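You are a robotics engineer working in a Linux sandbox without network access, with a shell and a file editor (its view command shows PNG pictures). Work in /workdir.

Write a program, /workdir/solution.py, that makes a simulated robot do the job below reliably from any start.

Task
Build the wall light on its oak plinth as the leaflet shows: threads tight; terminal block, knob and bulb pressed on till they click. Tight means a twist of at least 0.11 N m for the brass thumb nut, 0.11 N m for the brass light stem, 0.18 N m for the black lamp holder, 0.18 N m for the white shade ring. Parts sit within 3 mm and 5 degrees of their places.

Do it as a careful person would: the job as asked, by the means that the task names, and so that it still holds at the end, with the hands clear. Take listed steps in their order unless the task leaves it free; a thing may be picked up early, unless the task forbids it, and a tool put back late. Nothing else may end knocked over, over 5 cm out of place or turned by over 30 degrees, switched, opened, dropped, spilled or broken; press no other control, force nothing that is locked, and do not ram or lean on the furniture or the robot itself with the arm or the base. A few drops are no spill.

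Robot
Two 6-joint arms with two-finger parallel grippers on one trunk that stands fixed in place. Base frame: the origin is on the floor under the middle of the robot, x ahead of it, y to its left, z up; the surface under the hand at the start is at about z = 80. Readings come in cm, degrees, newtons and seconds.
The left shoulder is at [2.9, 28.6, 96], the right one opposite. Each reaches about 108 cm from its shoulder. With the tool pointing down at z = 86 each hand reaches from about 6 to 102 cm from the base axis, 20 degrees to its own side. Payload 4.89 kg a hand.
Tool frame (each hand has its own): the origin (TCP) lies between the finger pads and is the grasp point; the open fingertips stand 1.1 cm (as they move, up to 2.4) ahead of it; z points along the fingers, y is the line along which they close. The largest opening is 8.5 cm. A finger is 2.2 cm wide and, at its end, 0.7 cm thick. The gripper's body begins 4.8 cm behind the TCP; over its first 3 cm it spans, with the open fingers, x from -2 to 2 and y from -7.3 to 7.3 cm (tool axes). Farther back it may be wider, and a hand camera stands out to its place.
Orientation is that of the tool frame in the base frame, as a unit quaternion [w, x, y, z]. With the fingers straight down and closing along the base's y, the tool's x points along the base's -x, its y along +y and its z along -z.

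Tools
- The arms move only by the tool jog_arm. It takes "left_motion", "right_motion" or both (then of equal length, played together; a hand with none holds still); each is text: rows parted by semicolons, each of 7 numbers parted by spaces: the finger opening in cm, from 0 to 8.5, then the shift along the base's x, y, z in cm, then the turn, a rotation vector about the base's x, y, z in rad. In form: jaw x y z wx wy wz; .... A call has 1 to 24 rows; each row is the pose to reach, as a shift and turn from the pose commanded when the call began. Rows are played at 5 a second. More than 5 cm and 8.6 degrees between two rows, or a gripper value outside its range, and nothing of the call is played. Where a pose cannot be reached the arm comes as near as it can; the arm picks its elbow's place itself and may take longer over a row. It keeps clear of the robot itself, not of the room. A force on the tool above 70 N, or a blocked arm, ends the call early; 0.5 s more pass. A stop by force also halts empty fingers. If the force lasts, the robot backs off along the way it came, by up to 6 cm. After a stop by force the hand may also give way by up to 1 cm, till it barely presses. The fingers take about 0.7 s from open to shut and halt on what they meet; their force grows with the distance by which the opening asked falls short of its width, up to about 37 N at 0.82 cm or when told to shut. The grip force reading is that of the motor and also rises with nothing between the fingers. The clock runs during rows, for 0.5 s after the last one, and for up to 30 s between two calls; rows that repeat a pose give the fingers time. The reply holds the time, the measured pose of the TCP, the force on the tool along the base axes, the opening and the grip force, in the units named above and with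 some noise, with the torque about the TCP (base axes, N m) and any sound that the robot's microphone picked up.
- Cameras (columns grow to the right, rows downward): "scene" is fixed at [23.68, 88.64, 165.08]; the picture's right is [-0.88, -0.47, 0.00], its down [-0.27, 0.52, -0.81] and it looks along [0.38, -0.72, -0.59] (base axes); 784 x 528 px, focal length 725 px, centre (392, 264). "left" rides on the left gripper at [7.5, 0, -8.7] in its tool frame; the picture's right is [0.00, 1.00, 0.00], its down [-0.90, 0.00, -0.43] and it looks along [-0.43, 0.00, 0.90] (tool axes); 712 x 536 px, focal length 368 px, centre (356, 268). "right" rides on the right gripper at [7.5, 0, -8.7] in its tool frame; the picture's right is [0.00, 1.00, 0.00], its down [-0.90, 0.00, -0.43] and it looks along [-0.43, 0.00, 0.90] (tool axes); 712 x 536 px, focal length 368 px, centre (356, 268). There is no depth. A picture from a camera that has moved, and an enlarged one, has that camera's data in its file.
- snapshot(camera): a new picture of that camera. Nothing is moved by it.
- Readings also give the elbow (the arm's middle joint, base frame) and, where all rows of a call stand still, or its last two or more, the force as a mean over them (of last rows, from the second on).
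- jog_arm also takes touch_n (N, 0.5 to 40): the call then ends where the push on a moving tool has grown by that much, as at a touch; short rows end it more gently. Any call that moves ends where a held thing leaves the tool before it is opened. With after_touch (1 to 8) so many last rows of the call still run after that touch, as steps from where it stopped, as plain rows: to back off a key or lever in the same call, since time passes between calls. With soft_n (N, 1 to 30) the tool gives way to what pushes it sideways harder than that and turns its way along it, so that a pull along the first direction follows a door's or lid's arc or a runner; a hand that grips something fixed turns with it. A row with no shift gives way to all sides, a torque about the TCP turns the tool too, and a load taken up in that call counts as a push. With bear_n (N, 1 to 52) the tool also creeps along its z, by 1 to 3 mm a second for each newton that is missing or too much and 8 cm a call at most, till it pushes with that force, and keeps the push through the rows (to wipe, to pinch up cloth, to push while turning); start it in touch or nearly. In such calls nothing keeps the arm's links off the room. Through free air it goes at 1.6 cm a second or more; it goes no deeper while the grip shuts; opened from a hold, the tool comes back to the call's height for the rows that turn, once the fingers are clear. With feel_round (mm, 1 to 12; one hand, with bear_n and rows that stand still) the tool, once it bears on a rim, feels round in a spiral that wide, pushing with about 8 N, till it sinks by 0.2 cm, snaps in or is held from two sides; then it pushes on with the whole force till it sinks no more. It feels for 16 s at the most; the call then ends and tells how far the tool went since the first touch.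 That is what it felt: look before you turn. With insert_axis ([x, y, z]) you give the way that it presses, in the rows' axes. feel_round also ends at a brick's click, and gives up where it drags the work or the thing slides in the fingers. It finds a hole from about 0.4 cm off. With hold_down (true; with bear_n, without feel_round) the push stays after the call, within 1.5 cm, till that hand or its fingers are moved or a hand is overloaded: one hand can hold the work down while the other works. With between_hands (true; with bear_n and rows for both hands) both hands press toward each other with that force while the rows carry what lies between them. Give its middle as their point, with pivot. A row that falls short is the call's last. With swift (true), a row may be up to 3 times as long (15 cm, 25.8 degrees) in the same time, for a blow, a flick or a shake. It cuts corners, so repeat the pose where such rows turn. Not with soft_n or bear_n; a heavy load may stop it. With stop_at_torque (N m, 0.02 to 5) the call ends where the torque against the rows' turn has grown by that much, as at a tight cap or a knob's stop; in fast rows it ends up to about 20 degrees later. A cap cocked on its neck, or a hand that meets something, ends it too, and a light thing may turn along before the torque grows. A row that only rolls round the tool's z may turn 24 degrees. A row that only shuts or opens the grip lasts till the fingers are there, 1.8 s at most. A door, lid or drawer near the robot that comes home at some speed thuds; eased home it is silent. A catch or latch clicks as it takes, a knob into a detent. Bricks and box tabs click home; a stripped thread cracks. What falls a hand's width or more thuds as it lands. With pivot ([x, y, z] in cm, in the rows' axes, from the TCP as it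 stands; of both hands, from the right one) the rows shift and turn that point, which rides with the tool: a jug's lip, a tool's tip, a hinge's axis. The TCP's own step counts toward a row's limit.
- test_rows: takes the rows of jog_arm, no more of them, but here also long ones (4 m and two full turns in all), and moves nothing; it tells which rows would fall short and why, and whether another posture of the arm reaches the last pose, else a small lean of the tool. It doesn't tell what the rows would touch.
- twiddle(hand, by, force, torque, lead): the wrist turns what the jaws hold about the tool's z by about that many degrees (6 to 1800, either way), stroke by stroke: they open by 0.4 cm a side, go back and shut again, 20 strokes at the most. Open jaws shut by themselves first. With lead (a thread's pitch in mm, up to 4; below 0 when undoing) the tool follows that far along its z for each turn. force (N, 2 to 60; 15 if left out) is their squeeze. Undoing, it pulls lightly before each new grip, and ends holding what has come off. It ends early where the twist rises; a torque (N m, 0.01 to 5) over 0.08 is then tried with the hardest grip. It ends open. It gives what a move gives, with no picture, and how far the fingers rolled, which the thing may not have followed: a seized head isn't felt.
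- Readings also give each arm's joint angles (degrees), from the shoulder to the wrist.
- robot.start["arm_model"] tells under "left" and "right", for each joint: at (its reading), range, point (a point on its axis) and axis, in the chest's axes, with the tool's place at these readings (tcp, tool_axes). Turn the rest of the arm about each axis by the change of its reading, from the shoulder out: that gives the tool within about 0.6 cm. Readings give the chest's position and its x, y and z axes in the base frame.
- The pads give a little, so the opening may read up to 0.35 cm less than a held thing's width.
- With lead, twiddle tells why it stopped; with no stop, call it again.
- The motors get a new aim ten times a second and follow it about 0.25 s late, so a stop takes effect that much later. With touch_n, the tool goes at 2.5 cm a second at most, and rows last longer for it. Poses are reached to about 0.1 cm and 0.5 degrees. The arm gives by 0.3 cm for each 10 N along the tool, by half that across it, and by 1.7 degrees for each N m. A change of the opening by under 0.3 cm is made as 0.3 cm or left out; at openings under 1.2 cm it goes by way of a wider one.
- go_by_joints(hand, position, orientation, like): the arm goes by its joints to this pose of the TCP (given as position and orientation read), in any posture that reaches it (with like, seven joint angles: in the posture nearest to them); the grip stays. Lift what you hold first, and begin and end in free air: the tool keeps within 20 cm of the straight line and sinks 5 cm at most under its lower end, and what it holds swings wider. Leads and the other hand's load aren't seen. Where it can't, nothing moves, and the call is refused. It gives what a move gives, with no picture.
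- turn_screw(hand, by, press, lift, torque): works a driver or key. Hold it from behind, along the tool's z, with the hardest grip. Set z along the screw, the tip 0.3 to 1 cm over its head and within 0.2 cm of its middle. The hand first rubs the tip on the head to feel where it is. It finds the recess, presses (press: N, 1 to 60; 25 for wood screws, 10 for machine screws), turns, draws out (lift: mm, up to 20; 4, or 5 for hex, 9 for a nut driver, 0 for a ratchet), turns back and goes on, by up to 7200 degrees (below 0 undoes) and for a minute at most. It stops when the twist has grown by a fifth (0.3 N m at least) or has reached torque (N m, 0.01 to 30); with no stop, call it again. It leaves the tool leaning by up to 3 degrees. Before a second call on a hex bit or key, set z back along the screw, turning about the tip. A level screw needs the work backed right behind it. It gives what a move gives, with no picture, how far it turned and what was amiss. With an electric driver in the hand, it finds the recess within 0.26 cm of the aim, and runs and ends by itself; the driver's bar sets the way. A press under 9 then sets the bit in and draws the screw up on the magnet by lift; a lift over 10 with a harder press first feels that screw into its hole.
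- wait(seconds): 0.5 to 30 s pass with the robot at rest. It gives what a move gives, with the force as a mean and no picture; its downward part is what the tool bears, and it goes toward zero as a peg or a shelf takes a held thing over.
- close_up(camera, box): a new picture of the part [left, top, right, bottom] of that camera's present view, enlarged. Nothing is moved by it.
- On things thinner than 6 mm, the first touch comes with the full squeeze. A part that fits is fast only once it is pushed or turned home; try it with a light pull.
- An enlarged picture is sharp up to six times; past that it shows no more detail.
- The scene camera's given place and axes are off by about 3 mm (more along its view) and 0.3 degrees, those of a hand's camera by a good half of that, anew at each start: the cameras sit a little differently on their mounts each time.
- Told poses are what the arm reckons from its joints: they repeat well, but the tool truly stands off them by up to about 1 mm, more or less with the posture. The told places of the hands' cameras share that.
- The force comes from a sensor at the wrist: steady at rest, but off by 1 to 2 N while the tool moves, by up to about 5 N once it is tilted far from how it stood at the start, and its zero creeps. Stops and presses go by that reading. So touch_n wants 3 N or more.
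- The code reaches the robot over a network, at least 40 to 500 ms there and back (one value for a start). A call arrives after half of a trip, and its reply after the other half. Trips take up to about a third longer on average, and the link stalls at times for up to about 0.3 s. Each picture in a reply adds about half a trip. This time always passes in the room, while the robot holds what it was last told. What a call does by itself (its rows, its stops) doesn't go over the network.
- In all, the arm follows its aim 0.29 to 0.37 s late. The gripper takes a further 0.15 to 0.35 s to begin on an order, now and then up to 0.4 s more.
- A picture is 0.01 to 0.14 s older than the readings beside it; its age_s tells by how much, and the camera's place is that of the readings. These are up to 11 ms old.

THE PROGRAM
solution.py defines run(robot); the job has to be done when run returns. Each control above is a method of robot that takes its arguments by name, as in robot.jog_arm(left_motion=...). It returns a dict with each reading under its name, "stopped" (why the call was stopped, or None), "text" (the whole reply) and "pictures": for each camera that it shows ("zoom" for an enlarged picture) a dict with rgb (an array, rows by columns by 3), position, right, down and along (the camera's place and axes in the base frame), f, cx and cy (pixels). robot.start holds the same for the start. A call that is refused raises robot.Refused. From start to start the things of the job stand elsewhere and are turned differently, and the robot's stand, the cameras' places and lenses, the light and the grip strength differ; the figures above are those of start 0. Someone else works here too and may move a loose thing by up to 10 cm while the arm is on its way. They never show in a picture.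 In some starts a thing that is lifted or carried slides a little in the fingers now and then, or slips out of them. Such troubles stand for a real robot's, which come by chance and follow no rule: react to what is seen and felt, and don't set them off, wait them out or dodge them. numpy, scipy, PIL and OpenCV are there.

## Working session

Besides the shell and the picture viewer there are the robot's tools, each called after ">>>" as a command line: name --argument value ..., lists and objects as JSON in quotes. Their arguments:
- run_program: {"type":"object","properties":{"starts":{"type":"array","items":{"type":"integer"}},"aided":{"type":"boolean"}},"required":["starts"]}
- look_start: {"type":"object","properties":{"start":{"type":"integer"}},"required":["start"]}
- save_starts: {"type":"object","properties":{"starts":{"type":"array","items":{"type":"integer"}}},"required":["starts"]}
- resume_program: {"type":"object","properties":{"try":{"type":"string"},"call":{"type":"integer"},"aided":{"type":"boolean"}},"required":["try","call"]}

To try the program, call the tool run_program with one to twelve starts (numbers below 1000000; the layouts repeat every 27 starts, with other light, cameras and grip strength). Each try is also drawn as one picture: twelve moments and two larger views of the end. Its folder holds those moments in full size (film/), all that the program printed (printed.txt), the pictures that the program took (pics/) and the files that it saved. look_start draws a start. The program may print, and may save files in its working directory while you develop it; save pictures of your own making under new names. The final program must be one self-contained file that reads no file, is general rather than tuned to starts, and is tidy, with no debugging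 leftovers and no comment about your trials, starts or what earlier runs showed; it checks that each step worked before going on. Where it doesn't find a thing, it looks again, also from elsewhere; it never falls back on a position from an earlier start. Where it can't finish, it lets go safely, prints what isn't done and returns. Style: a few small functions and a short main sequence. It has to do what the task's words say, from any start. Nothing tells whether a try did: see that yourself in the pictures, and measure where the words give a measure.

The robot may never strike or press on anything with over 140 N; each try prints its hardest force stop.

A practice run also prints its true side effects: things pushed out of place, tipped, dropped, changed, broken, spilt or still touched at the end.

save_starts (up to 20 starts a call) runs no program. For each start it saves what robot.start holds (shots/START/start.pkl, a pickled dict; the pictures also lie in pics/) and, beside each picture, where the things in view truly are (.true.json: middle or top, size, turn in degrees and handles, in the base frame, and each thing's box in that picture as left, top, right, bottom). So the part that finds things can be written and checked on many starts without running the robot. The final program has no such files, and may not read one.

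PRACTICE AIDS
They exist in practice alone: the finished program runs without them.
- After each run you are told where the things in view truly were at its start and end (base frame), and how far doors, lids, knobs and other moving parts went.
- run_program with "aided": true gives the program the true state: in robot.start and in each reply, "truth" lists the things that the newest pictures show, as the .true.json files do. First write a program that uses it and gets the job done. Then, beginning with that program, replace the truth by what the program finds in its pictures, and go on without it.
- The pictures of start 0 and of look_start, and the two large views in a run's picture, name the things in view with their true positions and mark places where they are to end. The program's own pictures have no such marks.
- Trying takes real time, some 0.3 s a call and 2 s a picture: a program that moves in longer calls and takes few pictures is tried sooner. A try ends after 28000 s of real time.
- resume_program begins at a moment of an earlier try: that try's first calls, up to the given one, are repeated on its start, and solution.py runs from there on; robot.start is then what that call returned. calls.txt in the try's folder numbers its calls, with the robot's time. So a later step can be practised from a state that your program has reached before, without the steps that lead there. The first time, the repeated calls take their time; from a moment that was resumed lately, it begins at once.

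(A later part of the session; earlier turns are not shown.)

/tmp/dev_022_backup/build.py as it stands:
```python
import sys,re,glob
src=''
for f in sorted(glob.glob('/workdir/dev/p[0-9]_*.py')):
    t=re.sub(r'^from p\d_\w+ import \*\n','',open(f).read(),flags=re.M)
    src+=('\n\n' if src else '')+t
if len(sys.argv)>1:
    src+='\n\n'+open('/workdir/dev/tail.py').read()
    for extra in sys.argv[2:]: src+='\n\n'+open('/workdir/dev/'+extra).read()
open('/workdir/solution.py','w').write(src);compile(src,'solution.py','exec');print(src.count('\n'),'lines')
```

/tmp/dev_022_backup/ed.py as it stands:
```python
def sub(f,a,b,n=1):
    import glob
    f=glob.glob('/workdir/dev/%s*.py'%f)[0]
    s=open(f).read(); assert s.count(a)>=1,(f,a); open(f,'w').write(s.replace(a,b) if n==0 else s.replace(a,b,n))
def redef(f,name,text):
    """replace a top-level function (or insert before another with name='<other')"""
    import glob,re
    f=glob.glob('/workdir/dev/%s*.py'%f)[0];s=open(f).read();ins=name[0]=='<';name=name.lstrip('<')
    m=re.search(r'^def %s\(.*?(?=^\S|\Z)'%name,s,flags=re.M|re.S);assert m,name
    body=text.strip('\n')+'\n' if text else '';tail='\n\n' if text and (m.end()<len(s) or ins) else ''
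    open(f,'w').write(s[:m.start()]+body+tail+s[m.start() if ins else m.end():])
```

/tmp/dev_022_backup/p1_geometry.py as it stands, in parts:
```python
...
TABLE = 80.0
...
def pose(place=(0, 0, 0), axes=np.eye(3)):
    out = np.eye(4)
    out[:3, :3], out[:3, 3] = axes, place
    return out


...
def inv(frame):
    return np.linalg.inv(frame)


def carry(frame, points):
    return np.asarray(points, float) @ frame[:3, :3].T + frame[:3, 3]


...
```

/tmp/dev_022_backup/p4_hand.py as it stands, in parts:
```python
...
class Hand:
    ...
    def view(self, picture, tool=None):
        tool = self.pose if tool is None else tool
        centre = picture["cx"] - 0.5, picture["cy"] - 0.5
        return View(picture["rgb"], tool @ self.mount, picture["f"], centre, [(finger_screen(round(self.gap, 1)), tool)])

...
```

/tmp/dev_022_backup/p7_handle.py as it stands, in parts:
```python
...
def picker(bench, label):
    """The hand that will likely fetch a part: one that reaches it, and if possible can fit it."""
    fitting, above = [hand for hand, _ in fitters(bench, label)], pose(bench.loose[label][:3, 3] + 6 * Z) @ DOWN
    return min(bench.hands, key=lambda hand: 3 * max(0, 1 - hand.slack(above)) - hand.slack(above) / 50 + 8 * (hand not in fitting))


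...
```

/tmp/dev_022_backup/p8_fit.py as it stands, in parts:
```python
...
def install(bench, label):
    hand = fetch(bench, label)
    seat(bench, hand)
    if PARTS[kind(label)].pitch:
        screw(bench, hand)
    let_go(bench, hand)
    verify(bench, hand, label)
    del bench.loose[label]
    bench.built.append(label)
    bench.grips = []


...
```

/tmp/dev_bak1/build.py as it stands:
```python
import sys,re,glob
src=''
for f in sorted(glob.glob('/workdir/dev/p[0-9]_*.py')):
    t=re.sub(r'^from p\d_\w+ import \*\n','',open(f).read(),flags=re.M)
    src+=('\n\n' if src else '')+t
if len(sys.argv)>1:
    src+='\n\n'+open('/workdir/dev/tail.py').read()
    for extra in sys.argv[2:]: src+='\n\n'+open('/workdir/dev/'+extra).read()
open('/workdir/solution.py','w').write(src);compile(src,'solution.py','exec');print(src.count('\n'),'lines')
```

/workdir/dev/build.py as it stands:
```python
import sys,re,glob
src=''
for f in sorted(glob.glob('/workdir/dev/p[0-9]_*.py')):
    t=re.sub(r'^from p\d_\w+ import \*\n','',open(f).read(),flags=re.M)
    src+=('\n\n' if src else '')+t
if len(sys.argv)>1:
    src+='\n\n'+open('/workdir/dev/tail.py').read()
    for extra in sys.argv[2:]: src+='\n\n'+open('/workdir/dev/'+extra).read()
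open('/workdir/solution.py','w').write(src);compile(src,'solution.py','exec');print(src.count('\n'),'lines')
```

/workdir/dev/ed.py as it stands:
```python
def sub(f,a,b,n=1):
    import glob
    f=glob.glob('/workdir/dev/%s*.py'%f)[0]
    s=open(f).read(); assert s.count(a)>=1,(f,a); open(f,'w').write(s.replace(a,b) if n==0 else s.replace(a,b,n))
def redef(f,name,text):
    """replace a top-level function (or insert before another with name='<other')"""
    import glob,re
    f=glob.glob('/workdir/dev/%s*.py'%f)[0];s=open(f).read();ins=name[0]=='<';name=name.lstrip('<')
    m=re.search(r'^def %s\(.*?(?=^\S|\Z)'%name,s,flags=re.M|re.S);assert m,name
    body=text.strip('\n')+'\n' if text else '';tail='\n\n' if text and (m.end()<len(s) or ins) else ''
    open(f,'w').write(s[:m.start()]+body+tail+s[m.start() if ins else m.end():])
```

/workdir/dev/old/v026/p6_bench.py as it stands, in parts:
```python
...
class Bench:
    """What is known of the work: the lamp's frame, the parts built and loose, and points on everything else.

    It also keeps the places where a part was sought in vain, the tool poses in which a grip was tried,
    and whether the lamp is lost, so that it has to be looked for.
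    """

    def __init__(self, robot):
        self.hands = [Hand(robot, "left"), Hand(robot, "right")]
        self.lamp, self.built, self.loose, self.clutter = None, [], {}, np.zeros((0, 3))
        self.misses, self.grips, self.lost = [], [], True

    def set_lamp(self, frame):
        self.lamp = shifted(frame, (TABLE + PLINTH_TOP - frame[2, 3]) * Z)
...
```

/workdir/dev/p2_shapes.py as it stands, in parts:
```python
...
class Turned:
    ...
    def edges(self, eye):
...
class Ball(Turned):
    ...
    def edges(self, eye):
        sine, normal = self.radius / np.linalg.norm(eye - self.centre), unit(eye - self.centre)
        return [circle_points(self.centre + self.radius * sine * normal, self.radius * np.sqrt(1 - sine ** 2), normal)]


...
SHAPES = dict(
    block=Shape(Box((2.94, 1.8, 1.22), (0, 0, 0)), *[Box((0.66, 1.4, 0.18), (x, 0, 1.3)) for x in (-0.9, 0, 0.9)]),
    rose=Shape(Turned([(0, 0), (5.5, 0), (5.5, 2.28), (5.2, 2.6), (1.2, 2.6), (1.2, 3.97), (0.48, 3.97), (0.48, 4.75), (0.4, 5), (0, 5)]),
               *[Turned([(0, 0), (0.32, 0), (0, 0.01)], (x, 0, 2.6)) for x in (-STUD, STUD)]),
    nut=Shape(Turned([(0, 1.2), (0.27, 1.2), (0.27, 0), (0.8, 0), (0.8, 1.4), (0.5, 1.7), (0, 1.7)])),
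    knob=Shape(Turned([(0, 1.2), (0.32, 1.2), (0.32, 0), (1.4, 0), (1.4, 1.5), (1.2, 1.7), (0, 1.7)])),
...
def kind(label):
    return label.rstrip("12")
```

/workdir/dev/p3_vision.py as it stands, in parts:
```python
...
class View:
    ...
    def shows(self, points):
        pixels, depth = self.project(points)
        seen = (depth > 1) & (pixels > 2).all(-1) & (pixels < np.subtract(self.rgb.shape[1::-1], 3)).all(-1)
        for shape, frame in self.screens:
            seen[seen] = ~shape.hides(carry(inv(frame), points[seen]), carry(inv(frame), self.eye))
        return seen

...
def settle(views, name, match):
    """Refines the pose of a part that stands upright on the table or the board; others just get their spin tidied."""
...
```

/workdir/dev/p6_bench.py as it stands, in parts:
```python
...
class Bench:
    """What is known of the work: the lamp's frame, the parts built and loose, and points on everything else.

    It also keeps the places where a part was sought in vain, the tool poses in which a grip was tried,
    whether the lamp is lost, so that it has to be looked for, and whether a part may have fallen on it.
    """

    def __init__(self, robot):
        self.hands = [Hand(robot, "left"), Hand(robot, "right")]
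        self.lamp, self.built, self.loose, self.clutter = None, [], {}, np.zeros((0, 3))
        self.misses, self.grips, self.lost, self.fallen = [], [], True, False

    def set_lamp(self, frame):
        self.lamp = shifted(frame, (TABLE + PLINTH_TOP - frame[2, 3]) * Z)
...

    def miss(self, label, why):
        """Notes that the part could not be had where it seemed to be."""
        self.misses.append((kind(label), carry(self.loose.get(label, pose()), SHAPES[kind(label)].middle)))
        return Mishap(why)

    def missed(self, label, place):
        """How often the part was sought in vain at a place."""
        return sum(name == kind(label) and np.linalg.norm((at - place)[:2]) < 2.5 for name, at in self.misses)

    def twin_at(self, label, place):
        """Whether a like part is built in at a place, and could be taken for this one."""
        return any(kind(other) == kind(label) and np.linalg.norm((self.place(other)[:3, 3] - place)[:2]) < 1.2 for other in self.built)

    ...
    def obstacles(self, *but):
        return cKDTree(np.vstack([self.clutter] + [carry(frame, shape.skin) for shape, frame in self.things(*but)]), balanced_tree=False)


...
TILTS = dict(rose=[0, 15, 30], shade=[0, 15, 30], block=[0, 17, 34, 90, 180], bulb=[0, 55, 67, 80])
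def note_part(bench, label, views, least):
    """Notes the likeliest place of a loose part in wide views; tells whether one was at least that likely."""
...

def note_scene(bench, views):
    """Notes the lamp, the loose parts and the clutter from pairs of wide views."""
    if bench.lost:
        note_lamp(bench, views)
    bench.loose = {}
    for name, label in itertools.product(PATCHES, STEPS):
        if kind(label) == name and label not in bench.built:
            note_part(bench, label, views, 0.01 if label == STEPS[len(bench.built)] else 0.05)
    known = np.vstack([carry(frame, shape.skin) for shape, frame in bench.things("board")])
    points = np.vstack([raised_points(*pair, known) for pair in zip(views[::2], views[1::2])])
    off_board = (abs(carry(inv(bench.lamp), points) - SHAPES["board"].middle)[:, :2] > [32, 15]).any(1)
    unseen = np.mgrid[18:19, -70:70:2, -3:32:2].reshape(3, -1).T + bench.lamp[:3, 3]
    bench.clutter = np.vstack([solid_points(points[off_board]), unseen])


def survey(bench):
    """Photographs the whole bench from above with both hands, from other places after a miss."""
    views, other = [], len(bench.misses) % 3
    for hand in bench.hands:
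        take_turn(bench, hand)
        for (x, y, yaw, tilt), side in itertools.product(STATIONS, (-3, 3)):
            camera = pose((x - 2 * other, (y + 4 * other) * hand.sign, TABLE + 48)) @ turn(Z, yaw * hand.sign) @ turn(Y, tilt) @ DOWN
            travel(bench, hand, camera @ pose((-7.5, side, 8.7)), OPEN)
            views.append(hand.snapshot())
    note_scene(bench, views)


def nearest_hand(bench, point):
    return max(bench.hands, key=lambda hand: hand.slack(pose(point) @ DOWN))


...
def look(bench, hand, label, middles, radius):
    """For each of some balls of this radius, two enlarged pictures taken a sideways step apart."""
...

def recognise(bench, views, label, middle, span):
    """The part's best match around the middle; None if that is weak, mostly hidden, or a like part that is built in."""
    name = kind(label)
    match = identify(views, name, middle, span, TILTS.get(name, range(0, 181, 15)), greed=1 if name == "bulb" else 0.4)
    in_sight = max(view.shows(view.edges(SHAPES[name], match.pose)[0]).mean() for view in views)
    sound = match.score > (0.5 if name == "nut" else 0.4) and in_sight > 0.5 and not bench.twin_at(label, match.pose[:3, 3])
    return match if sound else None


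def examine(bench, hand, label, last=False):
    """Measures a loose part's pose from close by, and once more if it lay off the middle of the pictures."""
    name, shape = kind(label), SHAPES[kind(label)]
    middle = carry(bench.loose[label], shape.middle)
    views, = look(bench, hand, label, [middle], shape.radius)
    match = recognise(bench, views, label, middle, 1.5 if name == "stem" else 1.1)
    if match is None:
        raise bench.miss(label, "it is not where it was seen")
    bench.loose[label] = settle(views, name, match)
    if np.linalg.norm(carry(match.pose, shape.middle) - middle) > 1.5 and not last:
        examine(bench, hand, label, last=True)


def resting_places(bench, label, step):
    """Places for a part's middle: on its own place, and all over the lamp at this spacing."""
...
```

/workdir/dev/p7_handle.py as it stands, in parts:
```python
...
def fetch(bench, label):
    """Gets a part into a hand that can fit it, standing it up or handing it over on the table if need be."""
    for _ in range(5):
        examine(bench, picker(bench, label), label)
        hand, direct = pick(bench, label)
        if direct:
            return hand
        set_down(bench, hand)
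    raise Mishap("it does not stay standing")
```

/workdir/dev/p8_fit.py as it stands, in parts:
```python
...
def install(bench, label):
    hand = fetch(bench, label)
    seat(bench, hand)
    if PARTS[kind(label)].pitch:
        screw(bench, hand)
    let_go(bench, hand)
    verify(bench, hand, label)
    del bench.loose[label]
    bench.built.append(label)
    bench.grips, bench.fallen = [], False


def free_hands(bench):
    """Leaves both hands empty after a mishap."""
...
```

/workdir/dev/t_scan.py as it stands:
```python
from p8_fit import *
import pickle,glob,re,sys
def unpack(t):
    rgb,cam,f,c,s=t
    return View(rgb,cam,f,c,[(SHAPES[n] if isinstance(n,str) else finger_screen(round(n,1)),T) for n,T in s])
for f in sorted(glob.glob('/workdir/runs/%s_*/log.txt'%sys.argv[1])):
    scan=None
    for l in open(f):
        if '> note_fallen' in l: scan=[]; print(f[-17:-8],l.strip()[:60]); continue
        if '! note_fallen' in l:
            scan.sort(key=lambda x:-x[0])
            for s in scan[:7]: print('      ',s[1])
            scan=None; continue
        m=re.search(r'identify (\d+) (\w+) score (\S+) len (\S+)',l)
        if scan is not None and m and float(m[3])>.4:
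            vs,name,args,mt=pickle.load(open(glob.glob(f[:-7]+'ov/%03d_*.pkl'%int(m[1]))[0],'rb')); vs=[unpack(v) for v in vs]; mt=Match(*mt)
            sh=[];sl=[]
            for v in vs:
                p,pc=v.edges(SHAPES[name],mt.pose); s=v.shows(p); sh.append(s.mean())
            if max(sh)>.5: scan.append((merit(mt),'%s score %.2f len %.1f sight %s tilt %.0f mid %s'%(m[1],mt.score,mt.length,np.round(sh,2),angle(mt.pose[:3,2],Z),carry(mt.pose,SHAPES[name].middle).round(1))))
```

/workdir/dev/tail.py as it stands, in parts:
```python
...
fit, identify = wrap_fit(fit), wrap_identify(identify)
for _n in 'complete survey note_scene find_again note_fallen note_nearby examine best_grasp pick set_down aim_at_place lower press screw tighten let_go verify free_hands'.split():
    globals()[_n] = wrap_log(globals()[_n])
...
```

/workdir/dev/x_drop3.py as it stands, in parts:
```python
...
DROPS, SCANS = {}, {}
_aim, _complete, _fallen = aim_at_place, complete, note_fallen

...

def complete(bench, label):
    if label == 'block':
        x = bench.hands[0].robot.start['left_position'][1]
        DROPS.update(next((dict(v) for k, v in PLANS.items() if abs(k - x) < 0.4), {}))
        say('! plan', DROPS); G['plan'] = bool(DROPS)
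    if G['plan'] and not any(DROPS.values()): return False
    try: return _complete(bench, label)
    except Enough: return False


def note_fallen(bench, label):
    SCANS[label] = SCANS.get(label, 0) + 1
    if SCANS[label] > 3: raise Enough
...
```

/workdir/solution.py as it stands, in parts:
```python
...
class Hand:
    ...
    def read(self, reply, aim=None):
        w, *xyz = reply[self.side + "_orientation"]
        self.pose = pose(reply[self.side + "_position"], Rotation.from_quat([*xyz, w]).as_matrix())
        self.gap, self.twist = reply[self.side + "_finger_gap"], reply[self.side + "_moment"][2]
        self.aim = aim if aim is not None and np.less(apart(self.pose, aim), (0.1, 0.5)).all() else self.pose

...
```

```bash
cd /workdir/dev; mkdir -p old/v027; cp p?_*.py old/v027/; PYTHONPATH=.:$PYTHONPATH python3 - <<'E'
from ed import *
sub('p6_','''    whether the lamp is lost, so that it has to be looked for, and whether a part may have fallen on it.
''','''    and whether the lamp is lost, so that it has to be looked for.
''')
sub('p6_','self.misses, self.grips, self.lost, self.fallen = [], [], True, False','self.misses, self.grips, self.lost = [], [], True')
sub('p8_','    bench.grips, bench.fallen = [], False\n','    bench.grips = []\n')
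sub('p6_','''    def miss(self, label, why):
        """Notes that the part could not be had where it seemed to be."""
        self.misses.append((kind(label), carry(self.loose.get(label, pose()), SHAPES[kind(label)].middle)))
''','''    def middle(self, label):
        return carry(self.loose.get(label, pose()), SHAPES[kind(label)].middle)

    def miss(self, label, why):
        """Notes that the part could not be had where it seemed to be."""
        self.misses.append((kind(label), self.middle(label)))
''')
redef('p6_','recognise','''
def recognise(bench, views, label, middle, span):
    """The part's best match around the middle, and the share of it that is in sight; a like part that is built in counts for none."""
    name = kind(label)
    match = identify(views, name, middle, span, TILTS.get(name, range(0, 181, 15)), greed=1 if name == "bulb" else 0.4)
    in_sight = max(view.shows(view.edges(SHAPES[name], match.pose)[0]).mean() for view in views)
    return match, 0 if bench.twin_at(label, match.pose[:3, 3]) else in_sight
''')
redef('p6_','examine','''
def examine(bench, hand, label, last=False):
    """Measures a loose part's pose from close by, and once more if it lay off the middle of the pictures."""
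    name, middle = kind(label), bench.middle(label)
    views, = look(bench, hand, label, [middle], SHAPES[name].radius)
    match, in_sight = recognise(bench, views, label, middle, 1.5 if name == "stem" else 1.1)
    if match.score < (0.5 if name == "nut" else 0.4) or in_sight < 0.5:
        raise bench.miss(label, "it is not where it was seen")
    bench.loose[label] = settle(views, name, match)
    if np.linalg.norm(bench.middle(label) - middle) > 1.5 and not last:
        examine(bench, hand, label, last=True)
''')
redef('p6_','note_fallen','''
def search_lamp(bench, label):
    """Searches the lamp, patch by patch, for a part that has dropped on it; tells whether it is seen."""
    radius, best, found = SHAPES[kind(label)].radius, 0.5, None
    span = 1.6 + radius / 3
    places = resting_places(bench, label, 1.6 * span)
    pairs = look(bench, nearest_hand(bench, bench.lamp[:3, 3]), label, places, radius + span - 1)
    for place in places:
        match, in_sight = recognise(bench, pairs.pop(0), label, place, span)
        worth = match.score * in_sight * 0.93 ** bench.missed(label, match.pose[:3, 3])
        if worth > best:
            best, found = worth, match.pose
    if found is not None:
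        bench.loose[label] = found
    return found is not None
''')
redef('p6_','note_nearby','''
def search_nearby(bench, label):
    """Searches the bench round the part's last place; tells whether it is seen."""
    middle = np.r_[bench.middle(label)[:2], TABLE + 2]
    views, = look(bench, nearest_hand(bench, middle), label, [middle], 21)
    return note_part(bench, label, views, 0.06)
''')
redef('p6_','find_again','''
def may_have_stayed(bench, label):
    """Whether the part last rested on something, at a place where it was not sought in vain too often."""
    skin = carry(bench.loose[label], SHAPES[kind(label)].skin)
    gap = min(bench.obstacles(label).query(skin)[0].min(), skin[:, 2].min() - TABLE)
    return gap < 1 and bench.missed(label, bench.middle(label)) < 4
''')
sub('p6_','''def survey(bench):
    """Photographs the whole bench from above with both hands, from other places after a miss."""''','''def survey(bench, label):
    """Photographs the whole bench from above with both hands, from other places after a miss; tells whether the part is seen."""''')
sub('p6_','''    note_scene(bench, views)
''','''    note_scene(bench, views)
    return label in bench.loose
''')
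redef('p7_','<pick','''
def locate(bench, label):
    """Seeks a loose part ever more widely, till a close look confirms it."""
    if bench.lost:
        survey(bench, label)
    searches = [survey, search_lamp]
    if label in bench.loose:
        x, y, height = carry(inv(bench.lamp), bench.middle(label)) - SHAPES["plinth"].middle
        over_lamp = np.hypot(x, y) < 14 and height > 1.5
        searches = [may_have_stayed, search_nearby, *(reversed(searches) if over_lamp else searches)]
    for search in searches:
        with contextlib.suppress(Mishap):
            if search(bench, label):
                return examine(bench, picker(bench, label), label)
    raise bench.miss(label, "it is not in sight")
''')
sub('p7_','''        examine(bench, picker(bench, label), label)
        hand, direct = pick''','''        locate(bench, label)
        hand, direct = pick''')
redef('p8_','complete','''
def complete(bench, label):
    """Does one step, starting it afresh after each mishap; tells whether it is done."""
    for _ in range(10):
        try:
            free_hands(bench)
            install(bench, label)
            return True
        except Mishap as mishap:
            print(f"{label}: {mishap}")
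    return False
''')
E
sed -i "s/find_again note_fallen note_nearby /locate search_lamp search_nearby /" tail.py; sed -i "s/note_fallen/search_lamp/g" x_drop3.py t_scan.py; grep -n "find_again\|note_fallen" *.py | cut -c1-120; python3 -c "
from p8_fit import *; print(SHAPES['plinth'].middle)"
```

```text
t_drop3.py:3:    r=note_fallen(b,label,views)
x_drop2.py:24:        r = f(b, label, views); say('! note_fallen', r, fmt(b.loose.get(label, pose()))); return r
x_drop2.py:28:note_fallen = wrap_fallen(note_fallen)
[-2.5    0.    -1.025]
```

```bash
cd /workdir/dev; PYTHONPATH=.:$PYTHONPATH python3 - <<'E'
from ed import *
sub('p6_','''    def miss(self, label, why):''','''    def over_lamp(self, label):
        x, y, height = carry(inv(self.lamp), self.middle(label)) - SHAPES["plinth"].middle
        return np.hypot(x, y) < 14 and height > 1.5

    def miss(self, label, why):''')
redef('p6_','may_have_stayed','''
def may_have_stayed(bench, label):
    """Whether the part last rested on something, and has not been missed there; on the lamp, not too often."""
    skin = carry(bench.loose[label], SHAPES[kind(label)].skin)
    gap = min(bench.obstacles(label).query(skin)[0].min(), skin[:, 2].min() - TABLE)
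    return gap < 1 and bench.missed(label, bench.middle(label)) < (4 if bench.over_lamp(label) else 1)
''')
sub('p7_','''        x, y, height = carry(inv(bench.lamp), bench.middle(label)) - SHAPES["plinth"].middle
        over_lamp = np.hypot(x, y) < 14 and height > 1.5
        searches = [may_have_stayed, search_nearby, *(reversed(searches) if over_lamp else searches)]
''','''        searches = [may_have_stayed, search_nearby, *(reversed(searches) if bench.over_lamp(label) else searches)]
''')
E
sed -n '/^def locate/,/^def pick/p' p7_handle.py
```

```text
def locate(bench, label):
    """Seeks a loose part ever more widely, till a close look confirms it."""
    if bench.lost:
        survey(bench, label)
    searches = [survey, search_lamp]
    if label in bench.loose:
        searches = [may_have_stayed, search_nearby, *(reversed(searches) if bench.over_lamp(label) else searches)]
    for search in searches:
        with contextlib.suppress(Mishap):
            if search(bench, label):
                return examine(bench, picker(bench, label), label)
    raise bench.miss(label, "it is not in sight")


def pick(bench, label):
```

```bash
cd /workdir; python3 - <<'E'
import re
s=open('dev/x_drop3.py').read()
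s=re.sub(r"PLANS = .*","PLANS = {28.13: dict(cup=1, holder=1, ring=1, bulb=1), 40.67: dict(cup=1, ring=1, bulb=1), 17.66: dict(stem=1, shade=1, ring=1), 16.4: dict(block=2, holder=1, shade=1, bulb=1)}",s,1)
open('dev/x_drop3.py','w').write(s)
E
python3 dev/build.py dev x_drop3.py; python3 -m pyflakes solution.py 2>/dev/null | head
```

```text
1559 lines
<stdin>:3: DeprecationWarning: 'count' is passed as positional argument
```

>>> run_program --starts '[290,256,258,259]'

```text
start 290: the program ran to its end; ended at 590 s after 492 calls; force stops 0; side effects: none; picture: runs/028_start290/film.png
truly, at the start (base frame, cm): brass cover rose middle [86.5, 13.5, 83.4], turned -90.0 degrees; brass gallery cup middle [76.7, 18.9, 81.5], turned 161.0 degrees; green enamel shade middle [85.5, -26.5, 82.4], turned -90.0 degrees; lever terminal block middle [66.0, 1.0, 81.2], turned 178.0 degrees; brass thumb nut middle [84.8, 22.3, 81.7], turned 129.0 degrees; brass thumb nut middle [72.5, 27.6, 80.8], turned 179.0 degrees; black dimmer knob middle [62.8, -15.5, 80.8], turned -129.0 degrees; brass light stem middle [69.0, 16.9, 81.8], turned 84.0 degrees; black lamp holder middle [68.8, -4.8, 83.1], turned 111.0 degrees; white shade ring middle [54.0, -32.0, 80.6], turned -15.0 degrees; opal globe bulb middle [71.5, -25.2, 84.1], turned -90.0 degrees; oak moulding middle [72.0, -49.0, 84.0], turned -90.0 degrees; drill driver chuck middle [88.7, 36.0, 100.7], turned to -0.0 degrees (shut 0.0, open 360.0); green block battery middle [79.0, -43.0, 80.8], turned -90.0 degrees; oak light plinth middle [81.0, -5.0, 83.9], turned -90.0 degrees; wall light kit board middle [81.0, -5.0, 81.0], turned -90.0 degrees
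truly, at the end (base frame, cm): brass cover rose middle [86.5, 13.5, 83.4], turned -90.0 degrees; brass gallery cup middle [76.7, 18.9, 81.5], turned 161.0 degrees; green enamel shade middle [85.5, -26.5, 82.4], turned -90.0 degrees; lever terminal block middle [79.5, -1.4, 84.4], turned 167.0 degrees; brass thumb nut middle [84.8, 22.3, 81.7], turned 129.0 degrees; brass thumb nut middle [72.5, 27.6, 80.8], turned 179.0 degrees; black dimmer knob middle [62.8, -15.5, 80.8], turned -129.0 degrees; brass light stem middle [69.0, 17.1, 81.8], turned 87.0 degrees; black lamp holder middle [68.8, -4.8, 83.1], turned 111.0 degrees; white shade ring middle [54.0, -32.0, 80.6], turned -15.0 degrees; opal globe bulb middle [71.5, -25.2, 84.1], turned -90.0 degrees
truly, parts that move: drill driver chuck turns from 0 (shut) to 360 (open) degrees: -0 at the start, -0 to -0 on the way, -0 at the end; drill driver battery release button slides from 0 (shut) to 4 (open) mm: -0 at the start, -0 to -0 on the way, -0 at the end; drill driver trigger slides from 0 (shut) to 8 (open) mm: -0 at the start, -0 to -0 on the way, -0 at the end; drill driver direction switch slides from 0 (shut) to 8 (open) mm: 0 at the start, 0 to 0 on the way, 0 at the end; arbor press lever turns from 0 (shut) to 100 (open) degrees: -0 at the start, -0 to -0 on the way, -0 at the end; arbor press ram slides from 0 (shut) to 40 (open) mm: -0 at the start, -0 to -0 on the way, -0 at the end; glue gun switch turns from -8 (shut) to 8 (open) degrees: -8 at the start, -8 to -8 on the way, -8 at the end; smoke detector test button slides from 0 (shut) to 4 (open) mm: -0 at the start, -0 to -0 on the way, -0 at the end
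block: dropped on purpose
block: dropped on purpose
block: it is not in sight
block: it is not in sight
Not done: block, rose, nut1, nut2, knob, stem, cup, holder, shade, ring, bulb

start 256: the program ran to its end; ended at 1416 s after 1010 calls; force stops 0; side effects: none; picture: runs/028_start256/film.png
truly, at the start (base frame, cm): brass cover rose middle [87.7, 23.7, 83.4], turned -114.0 degrees; brass gallery cup middle [73.1, 19.5, 81.5], turned -70.0 degrees; green enamel shade middle [85.5, -16.5, 82.4], turned -90.0 degrees; lever terminal block middle [66.5, 23.6, 81.4], turned 0.0 degrees; brass thumb nut middle [69.2, 11.3, 81.7], turned -44.0 degrees; brass thumb nut middle [69.3, 35.7, 81.7], turned -145.0 degrees; black dimmer knob middle [68.6, -7.2, 81.7], turned 56.0 degrees; brass light stem middle [80.6, 33.4, 81.8], turned -135.0 degrees; black lamp holder middle [56.8, -3.1, 82.2], turned -128.0 degrees; white shade ring middle [59.3, -19.7, 80.6], turned 145.0 degrees; opal globe bulb middle [71.5, -15.2, 84.1], turned -90.0 degrees; oak moulding middle [72.0, -39.0, 84.0], turned -90.0 degrees; drill driver chuck middle [88.7, 46.0, 100.7], turned to -0.0 degrees (shut 0.0, open 360.0); green block battery middle [79.0, -33.0, 80.8], turned -90.0 degrees; smoke detector test button middle [84.8, -38.0, 83.4], slid to -0.0 (shut 0.0, open 0.4); oak light plinth middle [81.0, 5.0, 83.9], turned -90.0 degrees
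truly, at the end (base frame, cm): brass cover rose middle [81.1, 7.3, 85.6], turned -91.0 degrees; green enamel shade middle [81.1, 7.4, 96.8], turned -20.0 degrees; black dimmer knob middle [81.0, -1.2, 84.3], turned 56.0 degrees; black lamp holder middle [81.1, 7.3, 95.0], turned -70.0 degrees; white shade ring middle [81.1, 7.3, 96.1], turned 156.0 degrees; opal globe bulb middle [81.1, 7.3, 99.3], turned -142.0 degrees
truly, parts that move: drill driver chuck turns from 0 (shut) to 360 (open) degrees: -0 at the start, -0 to -0 on the way, -0 at the end; smoke detector test button slides from 0 (shut) to 4 (open) mm: -0 at the start, -0 to -0 on the way, -0 at the end; drill driver direction switch slides from 0 (shut) to 8 (open) mm: 0 at the start, 0 to 0 on the way, 0 at the end; drill driver battery release button slides from 0 (shut) to 4 (open) mm: -0 at the start, -0 to -0 on the way, -0 at the end; arbor press ram slides from 0 (shut) to 40 (open) mm: -0 at the start, -0 to -0 on the way, -0 at the end; glue gun trigger slides from 0 (shut) to 12 (open) mm: -0 at the start, -0 to -0 on the way, -0 at the end; glue gun switch turns from -8 (shut) to 8 (open) degrees: -8 at the start, -8 to -8 on the way, -8 at the end; arbor press lever turns from 0 (shut) to 100 (open) degrees: -0 at the start, -0 to -0 on the way, -0 at the end
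knob: there is no room to grip it
cup: dropped on purpose
holder: dropped on purpose
holder: it is not in sight
ring: dropped on purpose
bulb: dropped on purpose
bulb: the fingers did not find it
The wall light is built.

start 258: the program ran to its end; ended at 1150 s after 806 calls; force stops 0; side effects: none; picture: runs/028_start258/film.png
truly, at the start (base frame, cm): brass cover rose middle [88.9, 32.0, 83.4], turned 82.0 degrees; brass gallery cup middle [67.3, 29.3, 81.5], turned -71.0 degrees; green enamel shade middle [87.6, -13.2, 82.4], turned 78.0 degrees; lever terminal block middle [68.8, 17.2, 81.6], turned 22.0 degrees; brass thumb nut middle [82.8, 43.3, 80.8], turned -2.0 degrees; brass thumb nut middle [65.2, 36.7, 80.8], turned -94.0 degrees; black dimmer knob middle [56.4, 5.6, 80.8], turned 77.0 degrees; brass light stem middle [68.2, 22.6, 81.8], turned -64.0 degrees; black lamp holder middle [67.5, -1.8, 83.1], turned 51.0 degrees; white shade ring middle [71.6, -19.8, 81.5], turned -44.0 degrees; opal globe bulb middle [57.5, -11.4, 81.9], turned -135.0 degrees; drill driver chuck middle [88.7, 51.0, 100.7], turned to -0.0 degrees (shut 0.0, open 360.0); drill driver trigger middle [98.2, 51.0, 95.9], slid to -0.0 (shut 0.0, open 0.8); drill driver middle [99.5, 51.0, 94.4], turned 90.0 degrees; blue crew t-shirt middle [84.0, 66.3, 84.5], its own corners (two of the hem, then the upper outer ends) [[73.2, 65.5, 80.8], [85.0, 66.9, 80.1], [73.6, 59.8, 80.1], [76.7, 72.3, 80.1]], the middle of its top edge [96.7, 63.1, 80.3], 11% lying open
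truly, at the end (base frame, cm): brass cover rose middle [81.1, 12.3, 85.6], turned 89.0 degrees; brass gallery cup middle [81.1, 12.3, 93.3], turned -100.0 degrees; green enamel shade middle [81.1, 12.3, 96.8], turned 133.0 degrees; lever terminal block middle [81.0, 12.4, 84.0], turned 90.0 degrees; brass thumb nut middle [81.1, 16.0, 86.5], turned -39.0 degrees; brass thumb nut middle [81.0, 8.8, 86.5], turned -162.0 degrees; black dimmer knob middle [81.0, 3.7, 84.3], turned 135.0 degrees; brass light stem middle [81.1, 12.3, 90.5], turned -56.0 degrees; black lamp holder middle [81.1, 12.3, 95.0], turned 33.0 degrees; white shade ring middle [81.1, 12.3, 96.1], turned -58.0 degrees; opal globe bulb middle [77.8, 11.4, 97.6], turned -174.0 degrees
truly, parts that move: drill driver chuck turns from 0 (shut) to 360 (open) degrees: -0 at the start, -0 to -0 on the way, -0 at the end; drill driver trigger slides from 0 (shut) to 8 (open) mm: -0 at the start, -0 to -0 on the way, -0 at the end; drill driver direction switch slides from 0 (shut) to 8 (open) mm: 0 at the start, 0 to 0 on the way, 0 at the end; drill driver battery release button slides from 0 (shut) to 4 (open) mm: -0 at the start, -0 to -0 on the way, -0 at the end; glue gun trigger slides from 0 (shut) to 12 (open) mm: -0 at the start, -0 to -0 on the way, -0 at the end; arbor press ram slides from 0 (shut) to 40 (open) mm: -0 at the start, -0 to -0 on the way, -0 at the end; smoke detector test button slides from 0 (shut) to 4 (open) mm: -0 at the start, -0 to -0 on the way, -0 at the end; glue gun switch turns from -8 (shut) to 8 (open) degrees: -8 at the start, -8 to -8 on the way, -8 at the end
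cup: dropped on purpose
ring: dropped on purpose
bulb: dropped on purpose
bulb: the fingers did not find it
bulb: the fingers did not find it
bulb: the fingers did not find it
bulb: the fingers did not find it
bulb: the fingers did not find it
bulb: the fingers did not find it
Not done: bulb

start 259: the program ran to its end; ended at 969 s after 722 calls; force stops 0; side effects: wl stem on the floor; picture: runs/028_start259/film.png
truly, at the start (base frame, cm): brass cover rose middle [81.5, 18.5, 83.4], turned -90.0 degrees; brass gallery cup middle [62.6, 17.6, 81.5], turned -150.0 degrees; green enamel shade middle [80.5, -21.5, 82.4], turned -90.0 degrees; lever terminal block middle [78.2, 33.4, 80.7], turned 35.0 degrees; brass thumb nut middle [66.2, 9.8, 81.7], turned 96.0 degrees; brass thumb nut middle [63.9, 34.2, 80.8], turned 157.0 degrees; black dimmer knob middle [63.0, -5.5, 81.7], turned 8.0 degrees; brass light stem middle [67.9, 28.2, 81.8], turned 138.0 degrees; black lamp holder middle [54.1, -11.3, 82.2], turned -133.0 degrees; white shade ring middle [64.3, -34.1, 80.6], turned 103.0 degrees; opal globe bulb middle [66.5, -20.2, 84.1], turned -90.0 degrees; oak moulding middle [67.0, -44.0, 84.0], turned -90.0 degrees; green block battery middle [74.0, -38.0, 80.8], turned -90.0 degrees; oak light plinth middle [76.0, 0.0, 83.9], turned -90.0 degrees; drill driver chuck middle [83.7, 41.0, 100.7], turned to -0.0 degrees (shut 0.0, open 360.0); smoke detector test button middle [79.8, -43.0, 83.4], slid to -0.0 (shut 0.0, open 0.4)
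truly, at the end (base frame, cm): brass cover rose middle [76.2, 2.3, 85.6], turned -90.0 degrees; brass gallery cup middle [62.7, 17.5, 81.5], turned -150.0 degrees; green enamel shade middle [80.6, -21.6, 82.4], turned -90.0 degrees; brass thumb nut middle [76.1, 6.0, 86.5], turned 41.0 degrees; brass thumb nut middle [76.1, -1.2, 86.5], turned 90.0 degrees; black dimmer knob middle [76.1, -6.3, 84.3], turned 38.0 degrees; brass light stem middle [20.6, -12.9, 0.9], turned 34.0 degrees; black lamp holder middle [54.1, -11.3, 82.2], turned -133.0 degrees; white shade ring middle [64.3, -34.1, 80.6], turned 103.0 degrees; opal globe bulb middle [66.6, -20.3, 84.1], turned -90.0 degrees; glue gun switch middle [75.0, -62.0, 94.9], turned to -8.0 degrees (shut -8.0, open 8.0); oak moulding middle [67.0, -44.0, 84.0], turned -90.0 degrees
truly, parts that move: drill driver chuck turns from 0 (shut) to 360 (open) degrees: -0 at the start, -0 to -0 on the way, -0 at the end; smoke detector test button slides from 0 (shut) to 4 (open) mm: -0 at the start, -0 to -0 on the way, -0 at the end; glue gun switch turns from -8 (shut) to 8 (open) degrees: -8 at the start, -8 to -8 on the way, -8 at the end; drill driver trigger slides from 0 (shut) to 8 (open) mm: -0 at the start, -0 to -0 on the way, -0 at the end; drill driver direction switch slides from 0 (shut) to 8 (open) mm: 0 at the start, 0 to 0 on the way, 0 at the end; arbor press ram slides from 0 (shut) to 40 (open) mm: -0 at the start, -0 to -0 on the way, -0 at the end; arbor press lever turns from 0 (shut) to 100 (open) degrees: -0 at the start, -0 to -0 on the way, -0 at the end; fluted dowel slides from 0 (shut) to 25 (open) mm: 0 at the start, 0 to 0 on the way, 0 at the end
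stem: dropped on purpose
stem: it is not in sight
stem: it is not in sight
stem: it is not in sight
Not done: stem, cup, holder, shade, ring, bulb
```

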